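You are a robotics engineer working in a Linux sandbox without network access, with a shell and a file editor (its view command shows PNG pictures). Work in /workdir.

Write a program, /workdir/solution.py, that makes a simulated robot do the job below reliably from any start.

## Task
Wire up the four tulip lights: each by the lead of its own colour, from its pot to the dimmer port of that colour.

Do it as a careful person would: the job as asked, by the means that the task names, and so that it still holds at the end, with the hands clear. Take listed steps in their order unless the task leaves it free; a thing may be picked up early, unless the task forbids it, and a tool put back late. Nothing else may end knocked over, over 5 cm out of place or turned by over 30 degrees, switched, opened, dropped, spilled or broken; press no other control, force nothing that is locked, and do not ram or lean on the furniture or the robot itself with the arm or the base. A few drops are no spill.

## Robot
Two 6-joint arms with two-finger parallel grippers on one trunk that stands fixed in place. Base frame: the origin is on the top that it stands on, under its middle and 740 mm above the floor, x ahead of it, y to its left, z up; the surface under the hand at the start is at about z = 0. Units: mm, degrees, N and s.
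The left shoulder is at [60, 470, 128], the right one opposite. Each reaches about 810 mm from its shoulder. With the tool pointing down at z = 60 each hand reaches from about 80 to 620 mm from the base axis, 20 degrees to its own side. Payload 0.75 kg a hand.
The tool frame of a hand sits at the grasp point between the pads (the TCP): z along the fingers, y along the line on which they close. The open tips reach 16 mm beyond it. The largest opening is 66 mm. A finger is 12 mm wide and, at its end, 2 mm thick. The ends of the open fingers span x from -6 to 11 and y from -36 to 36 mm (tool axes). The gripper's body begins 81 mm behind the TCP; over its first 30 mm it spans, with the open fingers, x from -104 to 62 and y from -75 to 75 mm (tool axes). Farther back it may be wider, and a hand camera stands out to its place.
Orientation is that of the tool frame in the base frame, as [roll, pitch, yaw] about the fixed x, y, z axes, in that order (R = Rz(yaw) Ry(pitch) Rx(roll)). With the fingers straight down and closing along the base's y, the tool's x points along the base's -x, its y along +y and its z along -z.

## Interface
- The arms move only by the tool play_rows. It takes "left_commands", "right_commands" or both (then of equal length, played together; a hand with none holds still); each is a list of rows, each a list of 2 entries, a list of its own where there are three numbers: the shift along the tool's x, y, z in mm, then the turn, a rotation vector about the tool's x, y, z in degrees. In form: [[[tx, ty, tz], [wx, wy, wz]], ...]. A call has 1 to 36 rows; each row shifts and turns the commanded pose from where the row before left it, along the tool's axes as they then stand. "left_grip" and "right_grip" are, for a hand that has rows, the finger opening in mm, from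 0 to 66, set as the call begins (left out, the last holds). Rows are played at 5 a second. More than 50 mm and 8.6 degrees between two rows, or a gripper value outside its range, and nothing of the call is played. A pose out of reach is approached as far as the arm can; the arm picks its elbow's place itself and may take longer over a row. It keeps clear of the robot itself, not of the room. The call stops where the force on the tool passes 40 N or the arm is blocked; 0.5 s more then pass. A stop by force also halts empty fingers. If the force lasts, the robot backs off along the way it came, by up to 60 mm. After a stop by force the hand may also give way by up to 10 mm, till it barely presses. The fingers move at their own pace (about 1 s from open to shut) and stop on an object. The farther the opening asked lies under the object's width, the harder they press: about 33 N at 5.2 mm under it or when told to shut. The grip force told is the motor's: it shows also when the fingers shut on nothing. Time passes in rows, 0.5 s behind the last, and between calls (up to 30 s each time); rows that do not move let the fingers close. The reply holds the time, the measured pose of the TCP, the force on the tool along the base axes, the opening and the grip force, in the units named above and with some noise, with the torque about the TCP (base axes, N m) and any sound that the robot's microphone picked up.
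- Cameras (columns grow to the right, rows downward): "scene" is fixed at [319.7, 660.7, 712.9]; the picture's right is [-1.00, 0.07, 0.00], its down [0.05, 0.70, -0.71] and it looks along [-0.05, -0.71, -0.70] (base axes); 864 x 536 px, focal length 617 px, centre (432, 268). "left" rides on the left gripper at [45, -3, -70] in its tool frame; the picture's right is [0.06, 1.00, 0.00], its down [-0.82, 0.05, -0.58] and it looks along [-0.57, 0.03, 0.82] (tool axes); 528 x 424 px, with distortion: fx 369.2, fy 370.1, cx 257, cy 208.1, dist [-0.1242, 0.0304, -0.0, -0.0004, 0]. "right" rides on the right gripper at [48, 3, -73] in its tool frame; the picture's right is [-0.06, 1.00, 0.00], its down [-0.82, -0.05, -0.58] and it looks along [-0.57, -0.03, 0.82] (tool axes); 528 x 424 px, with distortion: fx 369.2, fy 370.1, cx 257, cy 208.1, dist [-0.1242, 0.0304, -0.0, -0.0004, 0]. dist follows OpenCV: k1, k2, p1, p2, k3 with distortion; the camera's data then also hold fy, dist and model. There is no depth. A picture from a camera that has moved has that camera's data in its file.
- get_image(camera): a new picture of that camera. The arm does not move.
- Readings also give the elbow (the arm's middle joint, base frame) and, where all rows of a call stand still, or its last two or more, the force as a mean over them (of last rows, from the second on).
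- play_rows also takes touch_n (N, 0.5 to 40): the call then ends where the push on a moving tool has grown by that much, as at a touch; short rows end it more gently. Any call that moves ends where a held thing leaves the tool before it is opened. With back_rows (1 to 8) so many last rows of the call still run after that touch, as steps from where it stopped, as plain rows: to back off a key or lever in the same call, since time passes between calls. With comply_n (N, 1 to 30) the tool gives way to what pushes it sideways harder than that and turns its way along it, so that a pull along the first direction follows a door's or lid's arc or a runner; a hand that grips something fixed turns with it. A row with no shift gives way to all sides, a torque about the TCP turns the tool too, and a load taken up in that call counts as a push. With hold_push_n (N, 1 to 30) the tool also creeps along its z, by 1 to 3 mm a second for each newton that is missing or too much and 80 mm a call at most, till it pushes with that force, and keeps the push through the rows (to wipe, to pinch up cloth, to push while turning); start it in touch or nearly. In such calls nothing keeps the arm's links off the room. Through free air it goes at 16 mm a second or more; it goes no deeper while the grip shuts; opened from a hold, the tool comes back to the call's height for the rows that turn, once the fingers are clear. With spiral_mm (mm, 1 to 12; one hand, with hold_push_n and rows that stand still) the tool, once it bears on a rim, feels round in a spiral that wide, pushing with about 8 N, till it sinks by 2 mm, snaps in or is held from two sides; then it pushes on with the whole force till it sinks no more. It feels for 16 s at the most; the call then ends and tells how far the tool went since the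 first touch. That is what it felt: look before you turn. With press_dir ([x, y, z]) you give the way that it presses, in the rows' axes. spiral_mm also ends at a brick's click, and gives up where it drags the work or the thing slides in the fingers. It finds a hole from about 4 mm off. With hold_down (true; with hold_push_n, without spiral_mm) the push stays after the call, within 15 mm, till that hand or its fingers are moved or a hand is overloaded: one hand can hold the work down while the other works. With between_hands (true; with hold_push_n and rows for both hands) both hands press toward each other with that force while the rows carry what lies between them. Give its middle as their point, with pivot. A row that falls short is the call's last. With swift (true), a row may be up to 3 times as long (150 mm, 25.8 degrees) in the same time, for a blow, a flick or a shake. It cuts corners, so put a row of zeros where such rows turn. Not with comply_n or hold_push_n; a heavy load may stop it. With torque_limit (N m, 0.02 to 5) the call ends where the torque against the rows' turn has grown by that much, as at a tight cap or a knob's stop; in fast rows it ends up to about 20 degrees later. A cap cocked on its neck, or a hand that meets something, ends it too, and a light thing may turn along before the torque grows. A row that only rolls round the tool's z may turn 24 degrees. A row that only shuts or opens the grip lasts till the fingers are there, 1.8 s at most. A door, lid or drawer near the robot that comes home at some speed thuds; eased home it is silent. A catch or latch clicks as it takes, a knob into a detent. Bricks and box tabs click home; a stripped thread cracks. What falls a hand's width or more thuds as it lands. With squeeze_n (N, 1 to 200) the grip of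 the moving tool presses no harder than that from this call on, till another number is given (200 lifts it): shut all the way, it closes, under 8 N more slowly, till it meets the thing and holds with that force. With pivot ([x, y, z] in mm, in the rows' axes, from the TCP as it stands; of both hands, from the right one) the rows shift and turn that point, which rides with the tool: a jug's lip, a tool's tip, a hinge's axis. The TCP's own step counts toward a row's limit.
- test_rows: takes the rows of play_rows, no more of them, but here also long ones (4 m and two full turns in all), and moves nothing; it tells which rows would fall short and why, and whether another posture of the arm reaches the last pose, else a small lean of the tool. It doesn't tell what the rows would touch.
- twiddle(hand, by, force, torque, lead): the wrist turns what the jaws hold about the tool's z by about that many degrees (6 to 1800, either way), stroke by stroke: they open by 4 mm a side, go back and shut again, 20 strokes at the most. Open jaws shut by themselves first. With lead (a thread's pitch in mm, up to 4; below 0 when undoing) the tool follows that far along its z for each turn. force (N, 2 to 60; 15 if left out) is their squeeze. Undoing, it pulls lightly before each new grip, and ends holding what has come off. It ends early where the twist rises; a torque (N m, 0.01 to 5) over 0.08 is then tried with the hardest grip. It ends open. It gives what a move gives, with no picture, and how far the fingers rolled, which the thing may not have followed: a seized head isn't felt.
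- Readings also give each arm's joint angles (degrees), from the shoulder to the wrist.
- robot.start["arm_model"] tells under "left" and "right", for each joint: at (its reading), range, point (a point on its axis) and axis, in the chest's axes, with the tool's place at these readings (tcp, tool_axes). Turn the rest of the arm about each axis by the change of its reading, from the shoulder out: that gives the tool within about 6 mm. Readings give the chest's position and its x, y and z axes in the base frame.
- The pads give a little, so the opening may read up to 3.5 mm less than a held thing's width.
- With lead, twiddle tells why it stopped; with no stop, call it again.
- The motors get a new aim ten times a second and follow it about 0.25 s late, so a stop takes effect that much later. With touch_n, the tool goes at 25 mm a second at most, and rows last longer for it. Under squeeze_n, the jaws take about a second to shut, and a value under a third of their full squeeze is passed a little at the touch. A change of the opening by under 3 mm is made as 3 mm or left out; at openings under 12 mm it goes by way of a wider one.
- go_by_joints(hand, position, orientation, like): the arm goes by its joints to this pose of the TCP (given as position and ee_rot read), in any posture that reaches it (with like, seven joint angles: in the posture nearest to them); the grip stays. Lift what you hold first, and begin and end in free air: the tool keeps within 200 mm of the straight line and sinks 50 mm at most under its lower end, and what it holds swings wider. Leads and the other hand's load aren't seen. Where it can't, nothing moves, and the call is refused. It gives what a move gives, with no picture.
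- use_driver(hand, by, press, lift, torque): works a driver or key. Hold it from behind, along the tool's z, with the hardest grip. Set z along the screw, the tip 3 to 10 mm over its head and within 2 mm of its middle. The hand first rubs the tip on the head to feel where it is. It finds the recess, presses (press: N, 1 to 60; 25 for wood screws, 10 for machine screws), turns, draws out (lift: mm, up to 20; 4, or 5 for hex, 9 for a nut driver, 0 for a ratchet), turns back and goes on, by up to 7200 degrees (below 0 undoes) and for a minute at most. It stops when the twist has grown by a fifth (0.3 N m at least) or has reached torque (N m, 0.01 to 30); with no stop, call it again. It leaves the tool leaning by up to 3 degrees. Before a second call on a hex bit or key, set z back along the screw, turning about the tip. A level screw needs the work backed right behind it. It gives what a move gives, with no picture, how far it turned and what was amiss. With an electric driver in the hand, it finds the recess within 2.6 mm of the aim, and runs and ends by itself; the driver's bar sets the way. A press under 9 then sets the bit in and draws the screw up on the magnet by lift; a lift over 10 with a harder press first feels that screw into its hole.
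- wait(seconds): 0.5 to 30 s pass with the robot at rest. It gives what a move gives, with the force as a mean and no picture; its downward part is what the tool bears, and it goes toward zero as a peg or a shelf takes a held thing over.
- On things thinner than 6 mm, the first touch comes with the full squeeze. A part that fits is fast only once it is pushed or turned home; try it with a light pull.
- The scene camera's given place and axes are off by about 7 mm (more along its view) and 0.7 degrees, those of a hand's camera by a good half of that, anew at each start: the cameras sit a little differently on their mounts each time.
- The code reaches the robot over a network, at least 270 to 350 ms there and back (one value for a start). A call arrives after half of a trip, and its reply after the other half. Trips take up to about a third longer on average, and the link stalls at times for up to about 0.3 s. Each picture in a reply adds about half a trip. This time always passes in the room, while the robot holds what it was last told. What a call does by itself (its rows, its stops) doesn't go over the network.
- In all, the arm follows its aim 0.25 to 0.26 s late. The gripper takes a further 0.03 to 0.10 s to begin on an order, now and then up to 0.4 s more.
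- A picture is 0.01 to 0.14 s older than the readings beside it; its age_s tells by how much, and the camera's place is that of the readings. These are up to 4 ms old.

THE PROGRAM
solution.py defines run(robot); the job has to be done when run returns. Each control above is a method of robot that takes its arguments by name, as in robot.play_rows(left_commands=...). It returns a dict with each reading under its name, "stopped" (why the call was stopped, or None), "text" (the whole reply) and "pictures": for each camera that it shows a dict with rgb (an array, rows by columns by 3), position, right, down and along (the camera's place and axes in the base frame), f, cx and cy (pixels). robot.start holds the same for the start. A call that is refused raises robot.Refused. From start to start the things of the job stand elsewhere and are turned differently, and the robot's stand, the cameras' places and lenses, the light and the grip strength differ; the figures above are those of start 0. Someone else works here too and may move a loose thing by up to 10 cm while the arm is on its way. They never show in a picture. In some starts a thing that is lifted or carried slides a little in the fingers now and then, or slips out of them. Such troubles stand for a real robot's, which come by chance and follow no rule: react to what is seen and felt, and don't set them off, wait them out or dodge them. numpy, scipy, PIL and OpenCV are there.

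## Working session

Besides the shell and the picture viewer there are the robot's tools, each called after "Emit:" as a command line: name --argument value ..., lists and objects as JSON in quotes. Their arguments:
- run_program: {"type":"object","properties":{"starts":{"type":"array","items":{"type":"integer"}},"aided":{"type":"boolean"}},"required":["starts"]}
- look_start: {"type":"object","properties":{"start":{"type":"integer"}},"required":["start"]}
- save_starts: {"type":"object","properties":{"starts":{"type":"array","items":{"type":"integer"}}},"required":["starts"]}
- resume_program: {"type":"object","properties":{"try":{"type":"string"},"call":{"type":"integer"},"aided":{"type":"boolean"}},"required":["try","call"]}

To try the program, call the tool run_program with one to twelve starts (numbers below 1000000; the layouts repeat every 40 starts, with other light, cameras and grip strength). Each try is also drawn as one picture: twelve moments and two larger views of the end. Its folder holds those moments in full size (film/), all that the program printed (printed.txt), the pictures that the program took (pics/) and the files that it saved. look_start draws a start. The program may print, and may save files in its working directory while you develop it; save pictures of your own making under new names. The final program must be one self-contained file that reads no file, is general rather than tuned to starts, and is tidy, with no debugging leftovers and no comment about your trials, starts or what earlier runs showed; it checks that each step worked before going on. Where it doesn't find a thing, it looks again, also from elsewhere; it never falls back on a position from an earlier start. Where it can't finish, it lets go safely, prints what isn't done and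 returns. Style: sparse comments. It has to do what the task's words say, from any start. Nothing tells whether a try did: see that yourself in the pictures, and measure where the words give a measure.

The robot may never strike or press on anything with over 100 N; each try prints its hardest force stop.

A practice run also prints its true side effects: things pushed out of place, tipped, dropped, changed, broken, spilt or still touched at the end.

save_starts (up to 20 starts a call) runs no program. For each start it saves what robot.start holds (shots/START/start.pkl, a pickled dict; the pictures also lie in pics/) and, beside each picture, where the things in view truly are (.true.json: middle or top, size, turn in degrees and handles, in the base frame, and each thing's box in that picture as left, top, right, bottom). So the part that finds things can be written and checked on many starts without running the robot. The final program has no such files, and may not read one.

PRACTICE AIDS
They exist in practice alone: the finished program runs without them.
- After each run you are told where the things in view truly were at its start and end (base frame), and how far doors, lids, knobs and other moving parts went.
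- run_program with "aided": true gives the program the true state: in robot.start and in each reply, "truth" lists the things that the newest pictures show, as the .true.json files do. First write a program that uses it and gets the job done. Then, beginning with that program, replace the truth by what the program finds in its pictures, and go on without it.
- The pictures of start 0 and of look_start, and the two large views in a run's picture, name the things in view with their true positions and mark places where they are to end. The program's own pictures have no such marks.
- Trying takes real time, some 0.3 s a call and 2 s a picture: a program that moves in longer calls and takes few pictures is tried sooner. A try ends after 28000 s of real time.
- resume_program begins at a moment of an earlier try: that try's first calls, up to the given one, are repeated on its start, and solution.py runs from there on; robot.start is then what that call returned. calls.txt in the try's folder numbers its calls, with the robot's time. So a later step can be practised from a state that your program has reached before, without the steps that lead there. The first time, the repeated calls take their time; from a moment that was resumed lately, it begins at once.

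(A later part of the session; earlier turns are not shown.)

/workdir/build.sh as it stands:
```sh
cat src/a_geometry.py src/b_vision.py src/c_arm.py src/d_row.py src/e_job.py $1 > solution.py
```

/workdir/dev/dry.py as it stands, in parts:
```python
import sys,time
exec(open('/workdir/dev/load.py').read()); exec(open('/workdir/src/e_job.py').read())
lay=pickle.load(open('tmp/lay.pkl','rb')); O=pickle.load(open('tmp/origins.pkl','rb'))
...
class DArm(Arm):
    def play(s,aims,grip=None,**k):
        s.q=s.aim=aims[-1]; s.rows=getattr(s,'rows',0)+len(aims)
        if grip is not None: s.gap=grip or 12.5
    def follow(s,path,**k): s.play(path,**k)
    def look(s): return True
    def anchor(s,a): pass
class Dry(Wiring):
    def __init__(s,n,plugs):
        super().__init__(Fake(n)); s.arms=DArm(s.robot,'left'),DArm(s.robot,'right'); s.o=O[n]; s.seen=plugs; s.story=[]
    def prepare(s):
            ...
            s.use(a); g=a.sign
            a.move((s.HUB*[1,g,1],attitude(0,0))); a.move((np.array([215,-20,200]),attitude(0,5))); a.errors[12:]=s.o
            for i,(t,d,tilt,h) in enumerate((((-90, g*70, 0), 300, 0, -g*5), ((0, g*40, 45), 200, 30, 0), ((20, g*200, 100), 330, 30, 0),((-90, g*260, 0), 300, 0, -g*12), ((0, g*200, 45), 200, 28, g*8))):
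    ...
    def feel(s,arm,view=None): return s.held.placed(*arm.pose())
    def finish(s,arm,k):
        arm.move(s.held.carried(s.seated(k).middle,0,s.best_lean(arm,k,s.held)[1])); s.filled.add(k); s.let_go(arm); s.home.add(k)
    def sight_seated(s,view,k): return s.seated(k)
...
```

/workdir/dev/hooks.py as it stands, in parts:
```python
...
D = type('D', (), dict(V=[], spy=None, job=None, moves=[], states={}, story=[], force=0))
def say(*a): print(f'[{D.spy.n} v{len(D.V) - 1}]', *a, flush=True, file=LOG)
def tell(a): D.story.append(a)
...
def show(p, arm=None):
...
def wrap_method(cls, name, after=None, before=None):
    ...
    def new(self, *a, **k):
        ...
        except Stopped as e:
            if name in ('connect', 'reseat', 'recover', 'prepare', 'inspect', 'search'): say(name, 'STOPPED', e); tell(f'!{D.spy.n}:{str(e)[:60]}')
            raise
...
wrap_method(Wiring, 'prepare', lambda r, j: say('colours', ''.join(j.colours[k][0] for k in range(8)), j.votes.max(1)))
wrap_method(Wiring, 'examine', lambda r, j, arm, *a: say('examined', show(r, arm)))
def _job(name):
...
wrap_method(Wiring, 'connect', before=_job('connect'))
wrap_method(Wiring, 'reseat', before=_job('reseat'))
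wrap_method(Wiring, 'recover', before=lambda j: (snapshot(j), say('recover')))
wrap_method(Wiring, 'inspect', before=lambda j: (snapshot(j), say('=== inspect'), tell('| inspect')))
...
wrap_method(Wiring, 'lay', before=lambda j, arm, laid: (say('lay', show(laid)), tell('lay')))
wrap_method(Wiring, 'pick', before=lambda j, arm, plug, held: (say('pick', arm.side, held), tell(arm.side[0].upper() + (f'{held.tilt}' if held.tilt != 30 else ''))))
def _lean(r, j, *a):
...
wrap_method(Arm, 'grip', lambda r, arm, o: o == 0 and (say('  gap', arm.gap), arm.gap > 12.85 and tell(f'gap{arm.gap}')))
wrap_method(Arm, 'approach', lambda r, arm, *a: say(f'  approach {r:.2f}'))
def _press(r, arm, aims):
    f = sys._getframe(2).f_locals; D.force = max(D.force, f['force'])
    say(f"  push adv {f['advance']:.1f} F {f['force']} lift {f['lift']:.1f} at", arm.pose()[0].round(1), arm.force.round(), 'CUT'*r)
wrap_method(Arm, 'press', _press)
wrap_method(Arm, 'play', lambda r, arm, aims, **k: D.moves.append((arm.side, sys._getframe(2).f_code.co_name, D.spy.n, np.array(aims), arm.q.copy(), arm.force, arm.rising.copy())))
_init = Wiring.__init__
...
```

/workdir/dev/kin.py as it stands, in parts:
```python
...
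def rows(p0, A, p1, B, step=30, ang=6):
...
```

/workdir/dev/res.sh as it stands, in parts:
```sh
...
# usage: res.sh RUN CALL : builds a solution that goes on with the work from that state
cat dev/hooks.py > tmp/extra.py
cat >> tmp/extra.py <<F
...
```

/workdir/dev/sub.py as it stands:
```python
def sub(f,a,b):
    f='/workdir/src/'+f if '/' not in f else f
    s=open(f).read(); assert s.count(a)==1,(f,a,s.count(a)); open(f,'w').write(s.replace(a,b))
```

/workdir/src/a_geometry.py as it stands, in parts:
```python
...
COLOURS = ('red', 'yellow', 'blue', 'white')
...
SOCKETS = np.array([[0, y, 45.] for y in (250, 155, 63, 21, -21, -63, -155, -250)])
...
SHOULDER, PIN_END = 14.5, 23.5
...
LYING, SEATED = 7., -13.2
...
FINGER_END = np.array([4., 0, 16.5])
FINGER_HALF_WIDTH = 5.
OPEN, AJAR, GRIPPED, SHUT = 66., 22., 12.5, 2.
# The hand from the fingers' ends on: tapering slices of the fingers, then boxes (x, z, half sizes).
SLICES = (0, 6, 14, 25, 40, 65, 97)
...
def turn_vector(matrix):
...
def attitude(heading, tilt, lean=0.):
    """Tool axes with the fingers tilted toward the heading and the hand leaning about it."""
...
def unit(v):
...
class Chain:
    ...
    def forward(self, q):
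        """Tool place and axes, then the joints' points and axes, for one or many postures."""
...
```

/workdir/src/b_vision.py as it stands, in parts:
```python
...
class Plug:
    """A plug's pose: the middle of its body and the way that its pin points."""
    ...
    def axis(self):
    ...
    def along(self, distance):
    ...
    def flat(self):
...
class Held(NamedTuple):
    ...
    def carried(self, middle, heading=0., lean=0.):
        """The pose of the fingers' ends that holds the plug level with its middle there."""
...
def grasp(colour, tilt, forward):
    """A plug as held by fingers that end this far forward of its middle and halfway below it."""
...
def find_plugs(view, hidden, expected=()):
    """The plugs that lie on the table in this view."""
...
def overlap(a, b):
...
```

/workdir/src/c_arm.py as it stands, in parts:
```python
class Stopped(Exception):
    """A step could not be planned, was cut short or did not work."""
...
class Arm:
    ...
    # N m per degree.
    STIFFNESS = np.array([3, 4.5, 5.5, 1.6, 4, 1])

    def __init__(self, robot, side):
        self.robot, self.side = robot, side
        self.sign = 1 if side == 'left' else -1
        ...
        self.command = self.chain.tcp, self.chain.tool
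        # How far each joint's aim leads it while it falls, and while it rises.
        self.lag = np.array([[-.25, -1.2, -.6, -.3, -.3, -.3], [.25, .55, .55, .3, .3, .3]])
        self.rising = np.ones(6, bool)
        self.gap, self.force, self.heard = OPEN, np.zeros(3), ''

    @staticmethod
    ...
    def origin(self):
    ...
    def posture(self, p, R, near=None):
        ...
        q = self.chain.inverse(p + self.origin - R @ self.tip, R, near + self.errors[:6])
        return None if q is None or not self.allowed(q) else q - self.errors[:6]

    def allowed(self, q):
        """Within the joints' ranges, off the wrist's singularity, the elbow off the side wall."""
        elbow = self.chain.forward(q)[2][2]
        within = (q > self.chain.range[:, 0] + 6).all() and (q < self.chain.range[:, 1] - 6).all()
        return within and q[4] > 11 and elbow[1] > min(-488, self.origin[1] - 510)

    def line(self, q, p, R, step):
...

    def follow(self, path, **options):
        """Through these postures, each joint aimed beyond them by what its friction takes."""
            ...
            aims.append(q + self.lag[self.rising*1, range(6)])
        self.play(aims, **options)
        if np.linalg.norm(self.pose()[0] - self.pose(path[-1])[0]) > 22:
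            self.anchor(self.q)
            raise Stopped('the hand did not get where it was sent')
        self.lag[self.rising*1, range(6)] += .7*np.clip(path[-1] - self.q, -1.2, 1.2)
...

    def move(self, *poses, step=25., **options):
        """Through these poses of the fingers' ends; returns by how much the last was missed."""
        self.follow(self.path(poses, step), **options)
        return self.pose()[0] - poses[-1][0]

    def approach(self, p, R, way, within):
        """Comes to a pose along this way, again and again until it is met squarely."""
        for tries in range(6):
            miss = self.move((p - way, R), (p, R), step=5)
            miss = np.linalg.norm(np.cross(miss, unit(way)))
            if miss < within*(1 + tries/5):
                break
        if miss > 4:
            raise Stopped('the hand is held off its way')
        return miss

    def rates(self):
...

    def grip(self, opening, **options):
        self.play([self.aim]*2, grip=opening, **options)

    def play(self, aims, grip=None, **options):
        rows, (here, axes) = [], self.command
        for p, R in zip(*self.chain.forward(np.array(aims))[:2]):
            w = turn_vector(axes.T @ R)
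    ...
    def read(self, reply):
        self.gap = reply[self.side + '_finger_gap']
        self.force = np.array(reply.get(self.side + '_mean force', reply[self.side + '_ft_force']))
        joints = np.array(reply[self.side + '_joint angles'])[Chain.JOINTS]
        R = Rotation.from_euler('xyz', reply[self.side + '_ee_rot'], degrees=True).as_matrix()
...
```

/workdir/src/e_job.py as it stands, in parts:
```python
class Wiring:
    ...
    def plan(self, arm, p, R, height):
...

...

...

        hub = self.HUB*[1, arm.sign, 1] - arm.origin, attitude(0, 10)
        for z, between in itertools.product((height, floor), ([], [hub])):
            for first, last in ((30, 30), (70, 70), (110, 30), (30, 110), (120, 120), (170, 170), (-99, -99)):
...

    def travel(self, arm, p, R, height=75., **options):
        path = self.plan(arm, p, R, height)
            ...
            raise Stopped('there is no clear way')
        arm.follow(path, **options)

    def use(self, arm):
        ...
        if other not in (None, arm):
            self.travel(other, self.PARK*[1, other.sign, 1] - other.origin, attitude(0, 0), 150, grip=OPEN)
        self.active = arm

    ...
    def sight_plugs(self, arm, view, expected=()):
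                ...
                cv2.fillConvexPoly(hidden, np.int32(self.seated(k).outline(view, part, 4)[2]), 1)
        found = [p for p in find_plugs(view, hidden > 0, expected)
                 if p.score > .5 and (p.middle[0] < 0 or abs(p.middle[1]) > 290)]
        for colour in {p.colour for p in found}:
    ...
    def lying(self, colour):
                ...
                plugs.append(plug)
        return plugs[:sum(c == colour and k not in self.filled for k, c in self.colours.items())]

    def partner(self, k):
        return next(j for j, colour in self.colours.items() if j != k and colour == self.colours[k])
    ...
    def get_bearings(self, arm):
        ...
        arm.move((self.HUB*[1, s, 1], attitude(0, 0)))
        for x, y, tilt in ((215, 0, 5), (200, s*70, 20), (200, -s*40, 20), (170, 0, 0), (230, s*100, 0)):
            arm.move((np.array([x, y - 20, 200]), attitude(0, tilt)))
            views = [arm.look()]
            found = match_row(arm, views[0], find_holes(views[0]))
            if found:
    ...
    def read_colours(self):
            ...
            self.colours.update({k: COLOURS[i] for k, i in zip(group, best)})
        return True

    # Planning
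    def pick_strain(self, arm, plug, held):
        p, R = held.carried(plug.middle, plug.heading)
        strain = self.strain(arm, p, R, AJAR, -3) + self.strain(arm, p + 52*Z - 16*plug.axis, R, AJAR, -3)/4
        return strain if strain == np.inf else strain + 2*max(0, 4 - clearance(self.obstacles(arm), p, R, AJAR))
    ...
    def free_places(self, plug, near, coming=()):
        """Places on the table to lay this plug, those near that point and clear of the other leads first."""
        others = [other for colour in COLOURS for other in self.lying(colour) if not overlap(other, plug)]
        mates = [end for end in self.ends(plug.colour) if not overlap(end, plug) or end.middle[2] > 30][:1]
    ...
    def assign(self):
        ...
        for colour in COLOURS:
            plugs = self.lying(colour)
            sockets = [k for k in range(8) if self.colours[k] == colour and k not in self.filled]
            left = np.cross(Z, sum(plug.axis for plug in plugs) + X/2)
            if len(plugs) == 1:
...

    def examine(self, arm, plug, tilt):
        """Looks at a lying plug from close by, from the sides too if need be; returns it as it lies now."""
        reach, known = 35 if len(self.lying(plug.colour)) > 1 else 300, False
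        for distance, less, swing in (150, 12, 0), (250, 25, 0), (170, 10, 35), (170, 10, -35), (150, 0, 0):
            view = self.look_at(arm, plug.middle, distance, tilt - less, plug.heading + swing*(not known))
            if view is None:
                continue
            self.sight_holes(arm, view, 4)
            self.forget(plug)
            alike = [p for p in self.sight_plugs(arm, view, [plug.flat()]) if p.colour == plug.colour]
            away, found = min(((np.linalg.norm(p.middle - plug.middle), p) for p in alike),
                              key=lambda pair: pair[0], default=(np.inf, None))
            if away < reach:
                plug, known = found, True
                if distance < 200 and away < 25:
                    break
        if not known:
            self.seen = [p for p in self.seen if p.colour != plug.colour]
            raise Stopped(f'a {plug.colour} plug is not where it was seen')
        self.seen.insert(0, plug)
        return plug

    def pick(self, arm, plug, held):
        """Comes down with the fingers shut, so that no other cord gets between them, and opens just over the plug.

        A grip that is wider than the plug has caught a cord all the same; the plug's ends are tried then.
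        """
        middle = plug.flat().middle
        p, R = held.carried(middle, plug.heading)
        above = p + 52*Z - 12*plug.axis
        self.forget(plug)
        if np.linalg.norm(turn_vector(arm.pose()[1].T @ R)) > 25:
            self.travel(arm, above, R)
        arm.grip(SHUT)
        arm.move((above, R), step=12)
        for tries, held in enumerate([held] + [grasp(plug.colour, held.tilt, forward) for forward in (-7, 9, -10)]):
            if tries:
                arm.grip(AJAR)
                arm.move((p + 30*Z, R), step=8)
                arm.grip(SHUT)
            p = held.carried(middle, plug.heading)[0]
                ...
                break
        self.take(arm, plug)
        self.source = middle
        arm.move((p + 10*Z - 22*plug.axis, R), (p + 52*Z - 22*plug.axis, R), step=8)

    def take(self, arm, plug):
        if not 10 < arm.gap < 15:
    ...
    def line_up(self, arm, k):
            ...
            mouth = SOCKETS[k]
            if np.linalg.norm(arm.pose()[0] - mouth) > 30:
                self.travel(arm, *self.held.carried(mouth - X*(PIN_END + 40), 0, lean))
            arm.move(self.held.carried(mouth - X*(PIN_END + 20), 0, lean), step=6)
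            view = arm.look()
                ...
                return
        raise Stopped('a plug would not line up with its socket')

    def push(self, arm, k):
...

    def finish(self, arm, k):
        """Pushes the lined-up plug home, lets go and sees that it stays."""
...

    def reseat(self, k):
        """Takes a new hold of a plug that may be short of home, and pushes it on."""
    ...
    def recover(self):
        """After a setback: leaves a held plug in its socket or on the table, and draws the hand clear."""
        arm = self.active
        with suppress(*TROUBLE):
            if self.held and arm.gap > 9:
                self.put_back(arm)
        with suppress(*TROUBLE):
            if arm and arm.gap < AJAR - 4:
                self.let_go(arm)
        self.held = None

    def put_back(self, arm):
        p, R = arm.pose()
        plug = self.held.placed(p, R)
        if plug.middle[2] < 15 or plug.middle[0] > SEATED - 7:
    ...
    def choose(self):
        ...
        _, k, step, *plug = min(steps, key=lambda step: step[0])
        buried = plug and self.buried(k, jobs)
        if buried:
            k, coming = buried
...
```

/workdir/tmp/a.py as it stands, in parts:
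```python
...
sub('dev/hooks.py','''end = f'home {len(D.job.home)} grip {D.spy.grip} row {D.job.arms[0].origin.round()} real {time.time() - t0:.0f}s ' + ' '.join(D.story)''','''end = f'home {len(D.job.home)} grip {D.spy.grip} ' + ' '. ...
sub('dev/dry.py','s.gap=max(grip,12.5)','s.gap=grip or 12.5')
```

```bash
cd /workdir && grep -h 'out of reach, app' runs/02[1-7]*/log.txt | cut -c1-140 | sed 's/>> [0-9]* //' | sort | uniq -c | sort -rn | head -5; cp -r src tmp/src_v27; python3 - <<'E'
import sys; sys.path.insert(0,'dev')
from sub import sub
A='c_arm.py'; J='e_job.py'
sub(A, '''    STIFFNESS = np.array([3, 4.5, 5.5, 1.6, 4, 1])
''', '''    STIFFNESS = np.array([3, 4.5, 5.5, 1.6, 4, 1])
    # How far each joint's aim has to lead it while it falls, and while it rises; refined with each move.
    LAG = np.array([[-.25, -1.2, -.6, -.3, -.3, -.3], [.25, .55, .55, .3, .3, .3]])
''')
sub(A, '''        # How far each joint's aim leads it while it falls, and while it rises.
        self.lag = np.array([[-.25, -1.2, -.6, -.3, -.3, -.3], [.25, .55, .55, .3, .3, .3]])
        self.rising = np.ones(6, bool)
        self.gap, self.force, self.heard = OPEN, np.zeros(3), ''
''', '''        self.lag, self.rising = self.LAG.copy(), np.ones(6, bool)
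        self.gap, self.heard = OPEN, ''
''')
sub(A, '''        self.force = np.array(reply.get(self.side + '_mean force', reply[self.side + '_ft_force']))
''', '')
sub(A, '''        return None if q is None or not self.allowed(q) else q - self.errors[:6]

    def allowed(self, q):
        """Within the joints' ranges, off the wrist's singularity, the elbow off the side wall."""
        elbow = self.chain.forward(q)[2][2]
        within = (q > self.chain.range[:, 0] + 6).all() and (q < self.chain.range[:, 1] - 6).all()
        return within and q[4] > 11 and elbow[1] > min(-488, self.origin[1] - 510)
''', '''        if q is None:
            return None
        room = self.room(q)
        return q - self.errors[:6] if room > 0 or room > max(-5, self.room(self.q + self.errors[:6]) - 2) else None

    def room(self, q):
        """Degrees to spare toward the joints' limits, the wrist's singularity and the wall beside the elbow."""
        elbow = self.chain.forward(q)[2][2]
        low, high = self.chain.range.T
        return min(min(*q - low, *high - q) - 6, q[4] - 11, (elbow[1] - min(-488, self.origin[1] - 510))/3)
''')
sub(A, '''            self.anchor(self.q)
            raise Stopped('the hand did not get where it was sent')''', '''            self.reset()
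            raise Stopped('the hand did not get where it was sent')''')
sub(A, '''        for tries in range(6):
            miss = self.move((p - way, R), (p, R), step=5)
            miss = np.linalg.norm(np.cross(miss, unit(way)))
            if miss < within*(1 + tries/5):
                break
        if miss > 4:
            raise Stopped('the hand is held off its way')
        return miss
''', '''        for tries in range(6):
            miss = self.move((p - way, R), (p, R), step=5)
            if tries > 1 and np.linalg.norm(miss) > 6:
                raise Stopped('the hand is held off its way')
            if np.linalg.norm(np.cross(miss, unit(way))) < within*(1 + tries/5) and np.linalg.norm(miss) < 4:
                break
''')
sub(A, '''    def grip(self, opening, **options):
        self.play([self.aim]*2, grip=opening, **options)

    def play(self, aims, grip=None, **options):
        rows, (here, axes) = [], self.command
''', '''    def reset(self):
        """Drops what was learnt while the hand was hindered, and any aim that it fell short of."""
        self.lag = self.LAG.copy()
        self.anchor(self.q + self.lag.mean(0))

    def grip(self, opening):
        self.play([self.aim]*2, grip=opening)

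    def play(self, aims, grip=None):
        rows, (here, axes) = [], self.command
''')
sub(A, '''        if grip is not None:
            options[self.side + '_grip'] = grip
        for first in range(0, len(rows), 36):
            options[self.side + '_commands'] = rows[first:first + 36]
            self.read(self.call(self.robot.play_rows, **options))
''', '''        options = {} if grip is None else {self.side + '_grip': grip}
        for first in range(0, len(rows), 36):
            options[self.side + '_commands'] = rows[first:first + 36]
            reply = self.call(self.robot.play_rows, **options)
            self.read(reply)
            if 'out of reach' in reply['text']:
                self.reset()
                raise Stopped('the arm fell short')
''')
sub(A, "def follow(self, path, **options):", "def follow(self, path, grip=None):")
sub(A, "self.play(aims, **options)", "self.play(aims, grip)")
sub(A, "def move(self, *poses, step=25., **options):", "def move(self, *poses, step=25.):")
sub(A, "self.follow(self.path(poses, step), **options)", "self.follow(self.path(poses, step))")

sub(J, "for z, between in itertools.product((height, floor), ([], [hub])):", "for z, between in itertools.product(sorted({height, min(height, 75), floor})[::-1], ([], [hub])):")
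sub(J, "def travel(self, arm, p, R, height=75., **options):", "def travel(self, arm, p, R, height=75., grip=None):")
sub(J, "arm.follow(path, **options)", "arm.follow(path, grip)")
sub(J, "attitude(0, 0), 150, grip=OPEN)", "attitude(0, 0), 150)")
sub(J, '''        for x, y, tilt in ((215, 0, 5), (200, s*70, 20), (200, -s*40, 20), (170, 0, 0), (230, s*100, 0)):
            arm.move((np.array([x, y - 20, 200]), attitude(0, tilt)))
            views = [arm.look()]
''', '''        for x, y, z in (215, 0, 200), (265, 0, 150), (265, s*70, 150), (215, s*70, 140), (275, -s*20, 120), (200, 0, 130):
            with suppress(Stopped):
                arm.move((np.array([x, y - 20, z]), attitude(0, 5)))
            views = [arm.look()]
''')
sub(J, '''        found = [p for p in find_plugs(view, hidden > 0, expected)
''', '''        expected = [plug.flat() for plug in (*expected, *self.loose())]
        found = [p for p in find_plugs(view, hidden > 0, expected)
''')
sub(J, '''        return plugs[:sum(c == colour and k not in self.filled for k, c in self.colours.items())]

    def partner''', '''        return plugs[:len(self.empty(colour))]

    def loose(self):
        return [plug for colour in COLOURS for plug in self.lying(colour)]

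    def empty(self, colour):
        return [k for k in sorted(self.colours) if self.colours[k] == colour and k not in self.filled]

    def partner''')
sub(J, '''            plugs = self.lying(colour)
            sockets = [k for k in range(8) if self.colours[k] == colour and k not in self.filled]
''', '''            plugs, sockets = self.lying(colour), self.empty(colour)
''')
sub(J, "others = [other for colour in COLOURS for other in self.lying(colour) if not overlap(other, plug)]", "others = [other for other in self.loose() if not overlap(other, plug)]")
sub(J, "self.strain(arm, p + 52*Z - 16*plug.axis, R, AJAR, -3)/4", "self.strain(arm, p - 56*R[:, 2], R, AJAR, -3)/4")
s=open('src/e_job.py').read()
a=s.index("    def examine(self"); b=s.index("    def take(self")
s=s[:a]+'''    def examine(self, arm, plug, tilt):
        """Looks at a lying plug from close by, from the sides too if need be; None if it lies elsewhere by now."""
        known = None
        for distance, less, swing in (150, 12, 0), (250, 25, 0), (170, 10, 35), (170, 10, -35), (150, 0, 0):
            view = self.look_at(arm, plug.middle, distance, tilt - less, plug.heading + swing)
            if view is None:
                continue
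            self.sight_holes(arm, view, 4)
            self.forget(plug)
            alike = [p for p in self.sight_plugs(arm, view, [plug]) if p.colour == plug.colour]
            found = min(alike, key=lambda p: np.linalg.norm(p.middle - plug.middle), default=None)
            if found and np.linalg.norm(found.middle - plug.middle) < 30:
                plug = found
                known = found if known is None or found.score > known.score - .1 else known
                if distance < 200 and known.score > .65:
                    break
            elif found and not known and len(self.lying(plug.colour)) == len(self.empty(plug.colour)):
                return None
        if not known:
            self.seen = [p for p in self.seen if p.colour != plug.colour]
            raise Stopped(f'a {plug.colour} plug is not where it was seen')
        self.seen.insert(0, known)
        return known

    def pinch(self, arm, plug, held, side):
        """Slides the fingers in around a lying plug and shuts them; returns their pose.

        They stay together until just over it and may come from one side, so that no cord gets between them.
        """
        p, R = held.carried(plug.flat().middle, plug.heading)
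        way, aside = R[:, 2]/-R[2, 2], side*R[:, 1]
        start, over = p - 52*way + aside, p - (12 + plug.middle[2] + 12*abs(plug.axis[2]))*way
        crowded = any(0 < np.linalg.norm(other.middle - plug.middle) < 26 for other in self.loose())
        if np.linalg.norm(turn_vector(arm.pose()[1].T @ R)) > 25 or np.linalg.norm(arm.pose()[0] - start) > 70:
            self.travel(arm, start, R)
        arm.grip(SHUT)
        arm.move((start, R), *([(over + aside, R), (over, R)] if side else []), step=10)
        arm.approach(over, R, 10*way, 1.)
        arm.grip(NARROW if crowded else AJAR)
        for _ in range(3):
            miss = arm.move((p, R), step=4)[2]
            if abs(miss) < 1.5:
                break
        if miss > 3.5:
            raise Stopped(f'the fingers do not get down beside a {plug.colour} plug')
        arm.grip(0)
        return p, R

    def pick(self, arm, plug, held, setbacks):
        """Takes a plug up. A grip wider than the plug has caught a cord as well; the plug's ends are tried then."""
        holds = [held] + [grasp(plug.colour, held.tilt, forward) for forward in (-7, 8)]
        for tries, held in enumerate(holds, setbacks):
            p, R = self.pinch(arm, plug, held, (0, 8, -8)[tries % 3])
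            if arm.gap < GRIPPED + .4 or held is holds[-1]:
                break
            self.let_go(arm)
        self.forget(plug)
        self.take(arm, plug)
        self.source = plug.middle
        arm.move((p + 10*Z - 22*plug.axis, R), (p + 50*Z - 28*plug.axis, R), step=8)

    def drag(self, k, plug):
        """Pulls a plug that is hard to get at into the open by its boot."""
        holds = [grasp(plug.colour, tilt, -22) for tilt in (35, 45, 20, 0, -20)]
        arm, held = min(itertools.product(self.arms, holds), key=lambda pick: self.pick_strain(pick[0], plug, pick[1]))
        plug = self.examine(arm, plug, min(held.tilt, 35))
        if plug is None:
            return
        if self.pick_strain(arm, plug, held) == np.inf:
            raise Stopped(f'a {plug.colour} plug is out of reach')
        p, R = self.pinch(arm, plug, held, (0, 8, -8)[self.setbacks[k]//3 % 3])
        pull = -55*unit(plug.flat().axis + 1.2*X)
        arm.move((p + pull + 4*Z, R), step=6)
        self.let_go(arm)
        self.forget(plug)
        self.seen.insert(0, Plug(plug.colour, plug.middle + pull, plug.heading))
        self.setbacks[k] += 1

'''+s[b:]
a=s.index("    def finish(self"); b=s.index("    def reseat(self")
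s=s[:a]+'''    def insert(self, arm, k):
        """Pushes the lined-up plug home, lets go and sees that it stays; False if its pin has missed the hole."""
        home = self.push(arm, k)
        if self.feel(arm).middle[0] < SEATED - 7:
            self.filled.discard(k)
            return False
        self.filled.add(k)
        self.let_go(arm)
        if home:
            self.home.add(k)
        self.sight_seated(arm.look(), k)
        if k not in self.home:
            raise Stopped(f'a {self.colours[k]} plug is not home')
        return True

    def connect(self, k, plug, coming=()):
        """Takes a loose plug to this socket, or for now only out of the way of a coming lead."""
        arm, held, _ = self.way(plug, k, self.arms, coming)
        plug = self.examine(arm, plug, held.tilt)
        if plug is None:
            return
        suits = self.route(plug, k, [arm])[0] < self.route(plug, k, self.arms)[0] + 5
        chosen, held, laid = self.way(plug, k, [arm] if suits and not coming else self.arms, coming)
        if chosen is not arm:
            arm, plug = chosen, self.examine(chosen, plug, held.tilt)
        if plug is None:
            return
        k = next((j for j, other in self.assign().items() if other is plug), k)
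        self.pick(arm, plug, held, self.setbacks[k])
        if laid:
            self.lay(arm, laid)
        elif not any(self.line_up(arm, k) and self.insert(arm, k) for _ in range(3)):
            raise Stopped(f'a {plug.colour} plug did not find its hole')
        self.survey(arm, (plug.middle[1] + (laid.middle if laid else SOCKETS[k])[1])/2)

    def survey(self, arm, y):
        """Looks over the table where a lead has just been moved, as it may have swept other plugs along."""
        view = self.loose() and self.look_at(arm, np.array([-90, y, 0]), 280, 0)
        if view:
            self.sight_plugs(arm, view)

'''+s[b:]
open('src/e_job.py','w').write(s)
sub(J, '''        self.take(arm, plug)
        self.finish(arm, k)
''', '''        self.take(arm, plug)
        if not self.insert(arm, k):
            raise Stopped(f'a {plug.colour} plug has come out of its hole')
''')
sub(J, '''            if np.linalg.norm(arm.pose()[0] - mouth) > 30:
                self.travel(arm, *self.held.carried(mouth - X*(PIN_END + 40), 0, lean))
''', '''            away = arm.pose()[0] - mouth
            if np.linalg.norm(away[1:]) > 15 or away[0] < -70:
                # Over a long way the cord is lifted clear of the other leads.
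                height = np.clip(45 + .45*abs(away[1]), 75, 140)
                self.travel(arm, *self.held.carried(mouth - X*(PIN_END + 40), 0, lean), height)
''')
sub(J, '''                return
        raise Stopped('a plug would not line up with its socket')''', '''                return True
        raise Stopped('a plug would not line up with its socket')''')
sub(J, '''        arm = self.active
        with suppress(*TROUBLE):
            if self.held and arm.gap > 9:
                self.put_back(arm)
        with suppress(*TROUBLE):
            if arm and arm.gap < AJAR - 4:
                self.let_go(arm)
        self.held = None

    def put_back(self, arm):
        p, R = arm.pose()
''', '''        if self.active:
            for step in Arm.reset, self.put_back, self.let_go:
                with suppress(*TROUBLE):
                    step(self.active)
        self.held = None

    def put_back(self, arm):
        if not self.held or arm.gap < 9:
            return
        p, R = arm.pose()
''')
sub(J, '''        buried = plug and self.buried(k, jobs)
''', '''        if plug and self.setbacks[k] % 3 == 2:
            return k, self.drag, *plug
        buried = plug and self.buried(k, jobs)
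''')
sub('a_geometry.py', "OPEN, AJAR, GRIPPED, SHUT = 66., 22., 12.5, 2.", "OPEN, AJAR, NARROW, GRIPPED, SHUT = 66., 22., 17., 12.5, 2.")

s=open('dev/hooks.py').read()
s=s.replace("wrap_method(Arm, 'approach', lambda r, arm, *a: say(f'  approach {r:.2f}'))","wrap_method(Arm, 'approach', lambda r, arm, p, *a: say('  approach', (arm.pose()[0] - p).round(1)))")
s=s.replace("arm.force.round()","force(arm).round()").replace("arm.force, arm.rising","force(arm), arm.rising")
s=s.replace("def say(*a)","def force(arm): return np.array(D.spy.log[-1][2].get(arm.side + '_ft_force', [0, 0, 0]))\ndef say(*a)")
s=s.replace("lambda r, arm, aims, **k: D.moves","lambda r, arm, aims, *a, **k: D.moves")
s=s.replace("before=lambda j, arm, plug, held: (say('pick'","before=lambda j, arm, plug, held, n: (say('pick'")
s=s.replace("wrap_method(Wiring, 'reseat', before=_job('reseat'))","wrap_method(Wiring, 'reseat', before=_job('reseat'))\nwrap_method(Wiring, 'drag', before=_job('drag'))")
s=s.replace("'inspect', 'search')","'inspect', 'search', 'drag')")
s=s.replace("say('examined', show(r, arm)))","(say('examined', show(r, arm)), r is None and tell('moved')))")
s=s.replace("str(e)[:60]","str(e)[-28:]").replace("[:900]","[:600]")
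open('dev/hooks.py','w').write(s)
s=open('dev/dry.py').read()
s=s.replace("def follow(s,path,**k): s.play(path,**k)","def follow(s,path,grip=None): s.play(path,grip)")
s=s.replace("def finish(s,arm,k):","def survey(s,arm,y):\n        if s.loose() and not s.look_at(arm,np.array([-90,y,0]),280,0): s.story.append('nosurvey')\n    def insert(s,arm,k):").replace("s.let_go(arm); s.home.add(k)","s.let_go(arm); s.home.add(k); return True")
s=s.replace("a.move((np.array([215,-20,200]),attitude(0,5))); a.errors","[a.move((np.array([x,y-20,z]),attitude(0,5))) for x,y,z in ((215, 0, 200), (265, 0, 150), (265, g*70, 150), (215, g*70, 140), (275, -g*20, 120), (200, 0, 130))[:1+5*(n==0)]]; a.errors")
open('dev/dry.py','w').write(s)
E
sh build.sh dev/hooks.py; python3 dev/dry.py plain 0 2>&1 | tail -30 | cut -c1-200
```

```text
      1    right hand out of reach, approached as far as the arm can: row 10 (row 10: the arm would meet the robot's body
      1    left hand out of reach, approached as far as the arm can: row 1 (row 1: the arm can't take that pose from this
0 [450.  30.] 8 4s ['shift2[-91. -58.]', 'lay[-90. -20.]'] []
2 [405. -46.] 8 4s ['shift4[-144. -151.]', 'lay[-110. -120.]', 'P5'] []
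3 [450.  30.] 8 7s ['shift2[-124.  -12.]', 'lay[-90. -40.]', 'P4', 'shift7[ -68. -166.]', 'lay[ -70. -180.]', 'under2:17'] []
6 [470. -60.] 8 2s ['under6:16'] []
7 [432. -23.] 8 1s ['P5', 'under2:9', 'P3'] []
8 [403. -37.] 8 4s ['shift2[-81. -52.]', 'lay[-90. -20.]'] []
10 [465. -41.] 8 2s ['P5', 'under2:16'] []
14 [344. -79.] 8 2s ['P2', 'under4:20'] []
15 [485.  -3.] 8 4s ['shift5[-158.   38.]', 'lay[-170.   40.]'] []
21 [363.  26.] 8 4s ['shift4[-161. -144.]', 'lay[-150. -120.]', 'P5'] []
27 [ 350. -120.] 8 2s ['under4:46', 'under5:11'] []
28 [ 431. -106.] 8 5s ['shift5[-167.   52.]', 'lay[-110.    0.]'] []
29 [359. -14.] 7 2s ['7:out of reach'] ['b[ -95. -234.]7', 'b[ -86. -305.]7']
31 [450.  10.] 8 4s ['shift6[-95. -30.]', 'lay[-130.  -80.]', 'P4'] []
36 [404. -29.] 8 4s ['shift3[-132.  167.]', 'lay[-170.  200.]', 'P2', 'P4'] []
37 [407. -59.] 8 4s ['P5', 'shift4[-155. -119.]', 'lay[-130.  -80.]'] []
38 [394.  47.] 8 4s ['shift0[-180.  135.]', 'lay[-170.  160.]'] []
39 [391. -83.] 8 2s ['P2', 'P5', 'under4:9', 'P4'] []
```

```bash
cd /workdir && python3 - <<'E'
import sys; sys.path.insert(0,'dev')
from sub import sub
J='e_job.py'
sub(J, "p - 56*R[:, 2], R, AJAR, -3)/4", "p - RUN_UP*R[:, 2], R, AJAR, -3)/4")
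sub(J, "start, over = p - 52*way + aside,", "start, over = p - RUN_UP*R[:, 2] + aside,")
sub(J, '''        arm.move((p + 10*Z - 22*plug.axis, R), (p + 50*Z - 28*plug.axis, R), step=8)
''', '''        # Backward first, out from under any cord that lies across it.
        poses = (p + 10*Z - 22*plug.axis, R), (p - RUN_UP*R[:, 2], R)
        arm.move(*poses[arm.posture(*poses[0]) is None:], step=8)
''')
sub('a_geometry.py', "FINGER_HALF_WIDTH = 5.\n", "FINGER_HALF_WIDTH = 5.\nRUN_UP = 58.\n")
E
sh build.sh dev/hooks.py; python3 dev/dry.py plain 0 29 5 12 2>&1 | tail -30 | cut -c1-200; python3 dev/dry.py wild 1 2>&1 | awk '$4<8 || $5<8' | cut -c1-260 | grep -v "\] 8 " 
```

```text
4 [398.  32.] 7 6s ['lay[-70.  80.]', 'P4', '7:there is no clear way', 'lay[ -70. -300.]'] ['b[ -47. -247.]-15', 'b[ -35. -356.]119']
8 [403. -37.] 7 4s ['under5:33', 'lay[ -70. -260.]', 'under2:10', '2:a yellow plug is out of reach'] ['y[-83. -92.]-132', 'y[ -49. -117.]24']
9 [405. -19.] 6 3s ['under2:23', 'P2', '2:a yellow plug is out of reach', '5:a white plug is out of reach'] ['w[-37.  23.]84', 'w[-101.  -34.]123', 'y[-35. -22.]70', 'y[ -94. -107.]-23']
10 [465. -41.] 7 2s ['P4', '4:a blue plug is out of reach', 'P3', 'P5'] ['b[ -35. -273.]-71', 'b[ -87. -262.]-36']
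18 [ 341. -117.] 7 4s ['shift6[-131.  -73.]', 'lay[-110. -100.]', 'P5', 'P3'] ['r[-40. 306.]43', 'r[-46. 295.]54']
20 [391.  22.] 7 4s ['P4', '6:a yellow plug is out of reach', 'under3:26', 'shift3[-230.  102.]', 'lay[-190.  100.]', 'under6:10'] ['y[-45. -63.]118', 'y[-106.  -71.]-11']
21 [363.  26.] 7 5s ['6:a yellow plug is out of reach', 'lay[-70.  20.]', 'P5', 'lay[-150. -240.]'] ['y[-45.  23.]120', 'y[-35. -30.]173']
24 [468. -62.] 7 5s ['shift4[-135. -149.]', 'lay[-170. -160.]', '6:a yellow plug is out of reach'] ['y[-42.  10.]-2', 'y[-99. -77.]-131']
32 [411. -33.] 7 3s ['1:a white plug is out of reach'] ['w[-41. 119.]132', 'w[-82.  74.]-29']
33 [471. -62.] 6 13s ['lay[-90. -20.]', 'shift4[-90. -20.]', 'lay[-130.  -20.]', '2:a yellow plug is out of reach', 'shift3[-109.  221.]', 'lay[-70. 240.]', '1:a white plug is out of reach', 'shift1[-97. 104.]', 'lay[-70. 120.]', 'P3'] ['w[-35. 168.]68', 'w[-9
35 [447.  47.] 6 3s ['P5', 'P4', '4:a blue plug is out of reach'] ['w[-35. 133.]5', 'w[-25. 121.]-19', 'b[ -52. -260.]-138', 'b[ -88. -293.]-19']
37 [407. -59.] 7 8s ['shift2[-68.  63.]', 'lay[-130.   60.]', 'P5', 'shift4[-155. -119.]', 'lay[-130.  -80.]', '1:a white plug is out of reach'] ['w[-35. 214.]-76', 'w[-61. 162.]0']
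38 [394.  47.] 7 11s ['shift0[-180.  135.]', 'lay[-170.  160.]', 'P2', 'shift6[-100. -131.]', 'lay[-130. -100.]', 'shift4[ -73. -230.]', 'lay[ -70. -200.]', 'P4', '4:a blue plug is out of reach'] ['b[ -35. -135.]110', 'b[ -73. -230.]74']
```

Emit:
run_program --starts '[11]' --aided true

```text
start 11: the program ran to its end; ended at 2390 s after 1189 calls; force stops 2, the hardest at 40 N; side effects: none; picture: runs/028_start11/film.png
truly, at the start (base frame, mm): red lead middle [231.0, 220.0, 3.0]; red plug middle [343.0, 243.0, 7.0], turned -96.0 degrees; red plug middle [335.0, 172.0, 7.0], turned -96.0 degrees; white lead middle [284.0, 40.0, 4.0]; white plug middle [391.0, 105.0, 7.0], turned -69.0 degrees; white plug middle [390.0, 23.0, 7.0], turned -80.0 degrees; yellow lead middle [268.0, -77.0, 3.0]; yellow plug middle [369.0, -71.0, 7.0], turned -111.0 degrees; yellow plug middle [371.0, -158.0, 7.0], turned -112.0 degrees; blue lead middle [335.0, -216.0, 3.0]; blue plug middle [449.0, -223.0, 7.0], turned -111.0 degrees; blue plug middle [422.0, -290.0, 7.0], turned -112.0 degrees
truly, at the end (base frame, mm): red lead middle [340.0, 115.0, 20.0]; red plug middle [436.0, 230.0, 45.0], turned -90.0 degrees; red plug middle [436.0, 1.0, 45.0], turned -90.0 degrees; white lead middle [339.0, 24.0, 21.0]; white plug middle [436.0, 135.0, 45.0], turned -90.0 degrees; white plug middle [436.0, -83.0, 45.0], turned -91.0 degrees; yellow lead middle [343.0, -58.0, 16.0]; yellow plug middle [436.0, 43.0, 45.0], turned -89.0 degrees; yellow plug middle [436.0, -175.0, 45.0], turned -91.0 degrees; blue lead middle [343.0, -219.0, 12.0]; blue plug middle [452.0, -222.0, 7.0], turned -115.0 degrees; blue plug middle [436.0, -270.0, 45.0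], turned -91.0 degrees
Not done: no plug is known to be home in the blue port.
home 7 grip 33.6 | c1 L F18 | c2 L F22 | c5 under6 R F22 | c0 L F18 | c3 L F22 | c7 R F18 | c4 !290:lug is not where it was seen search !299:the arm fell short search | d4 !328:lug is not where it was seen | c6 R F22 search !407:a blue plug was not found search !417:the arm fell short search !453:a blue plug was not found search !490:a blue plug was not found search | c4 under108 !496:a blue plug is out of reach search !531:a blue plug was not found search !568:a blue plug was not found search !578:the arm fell short search !614:a blue plug was not found search !651:a blue plug was not found search !661:the ar
```

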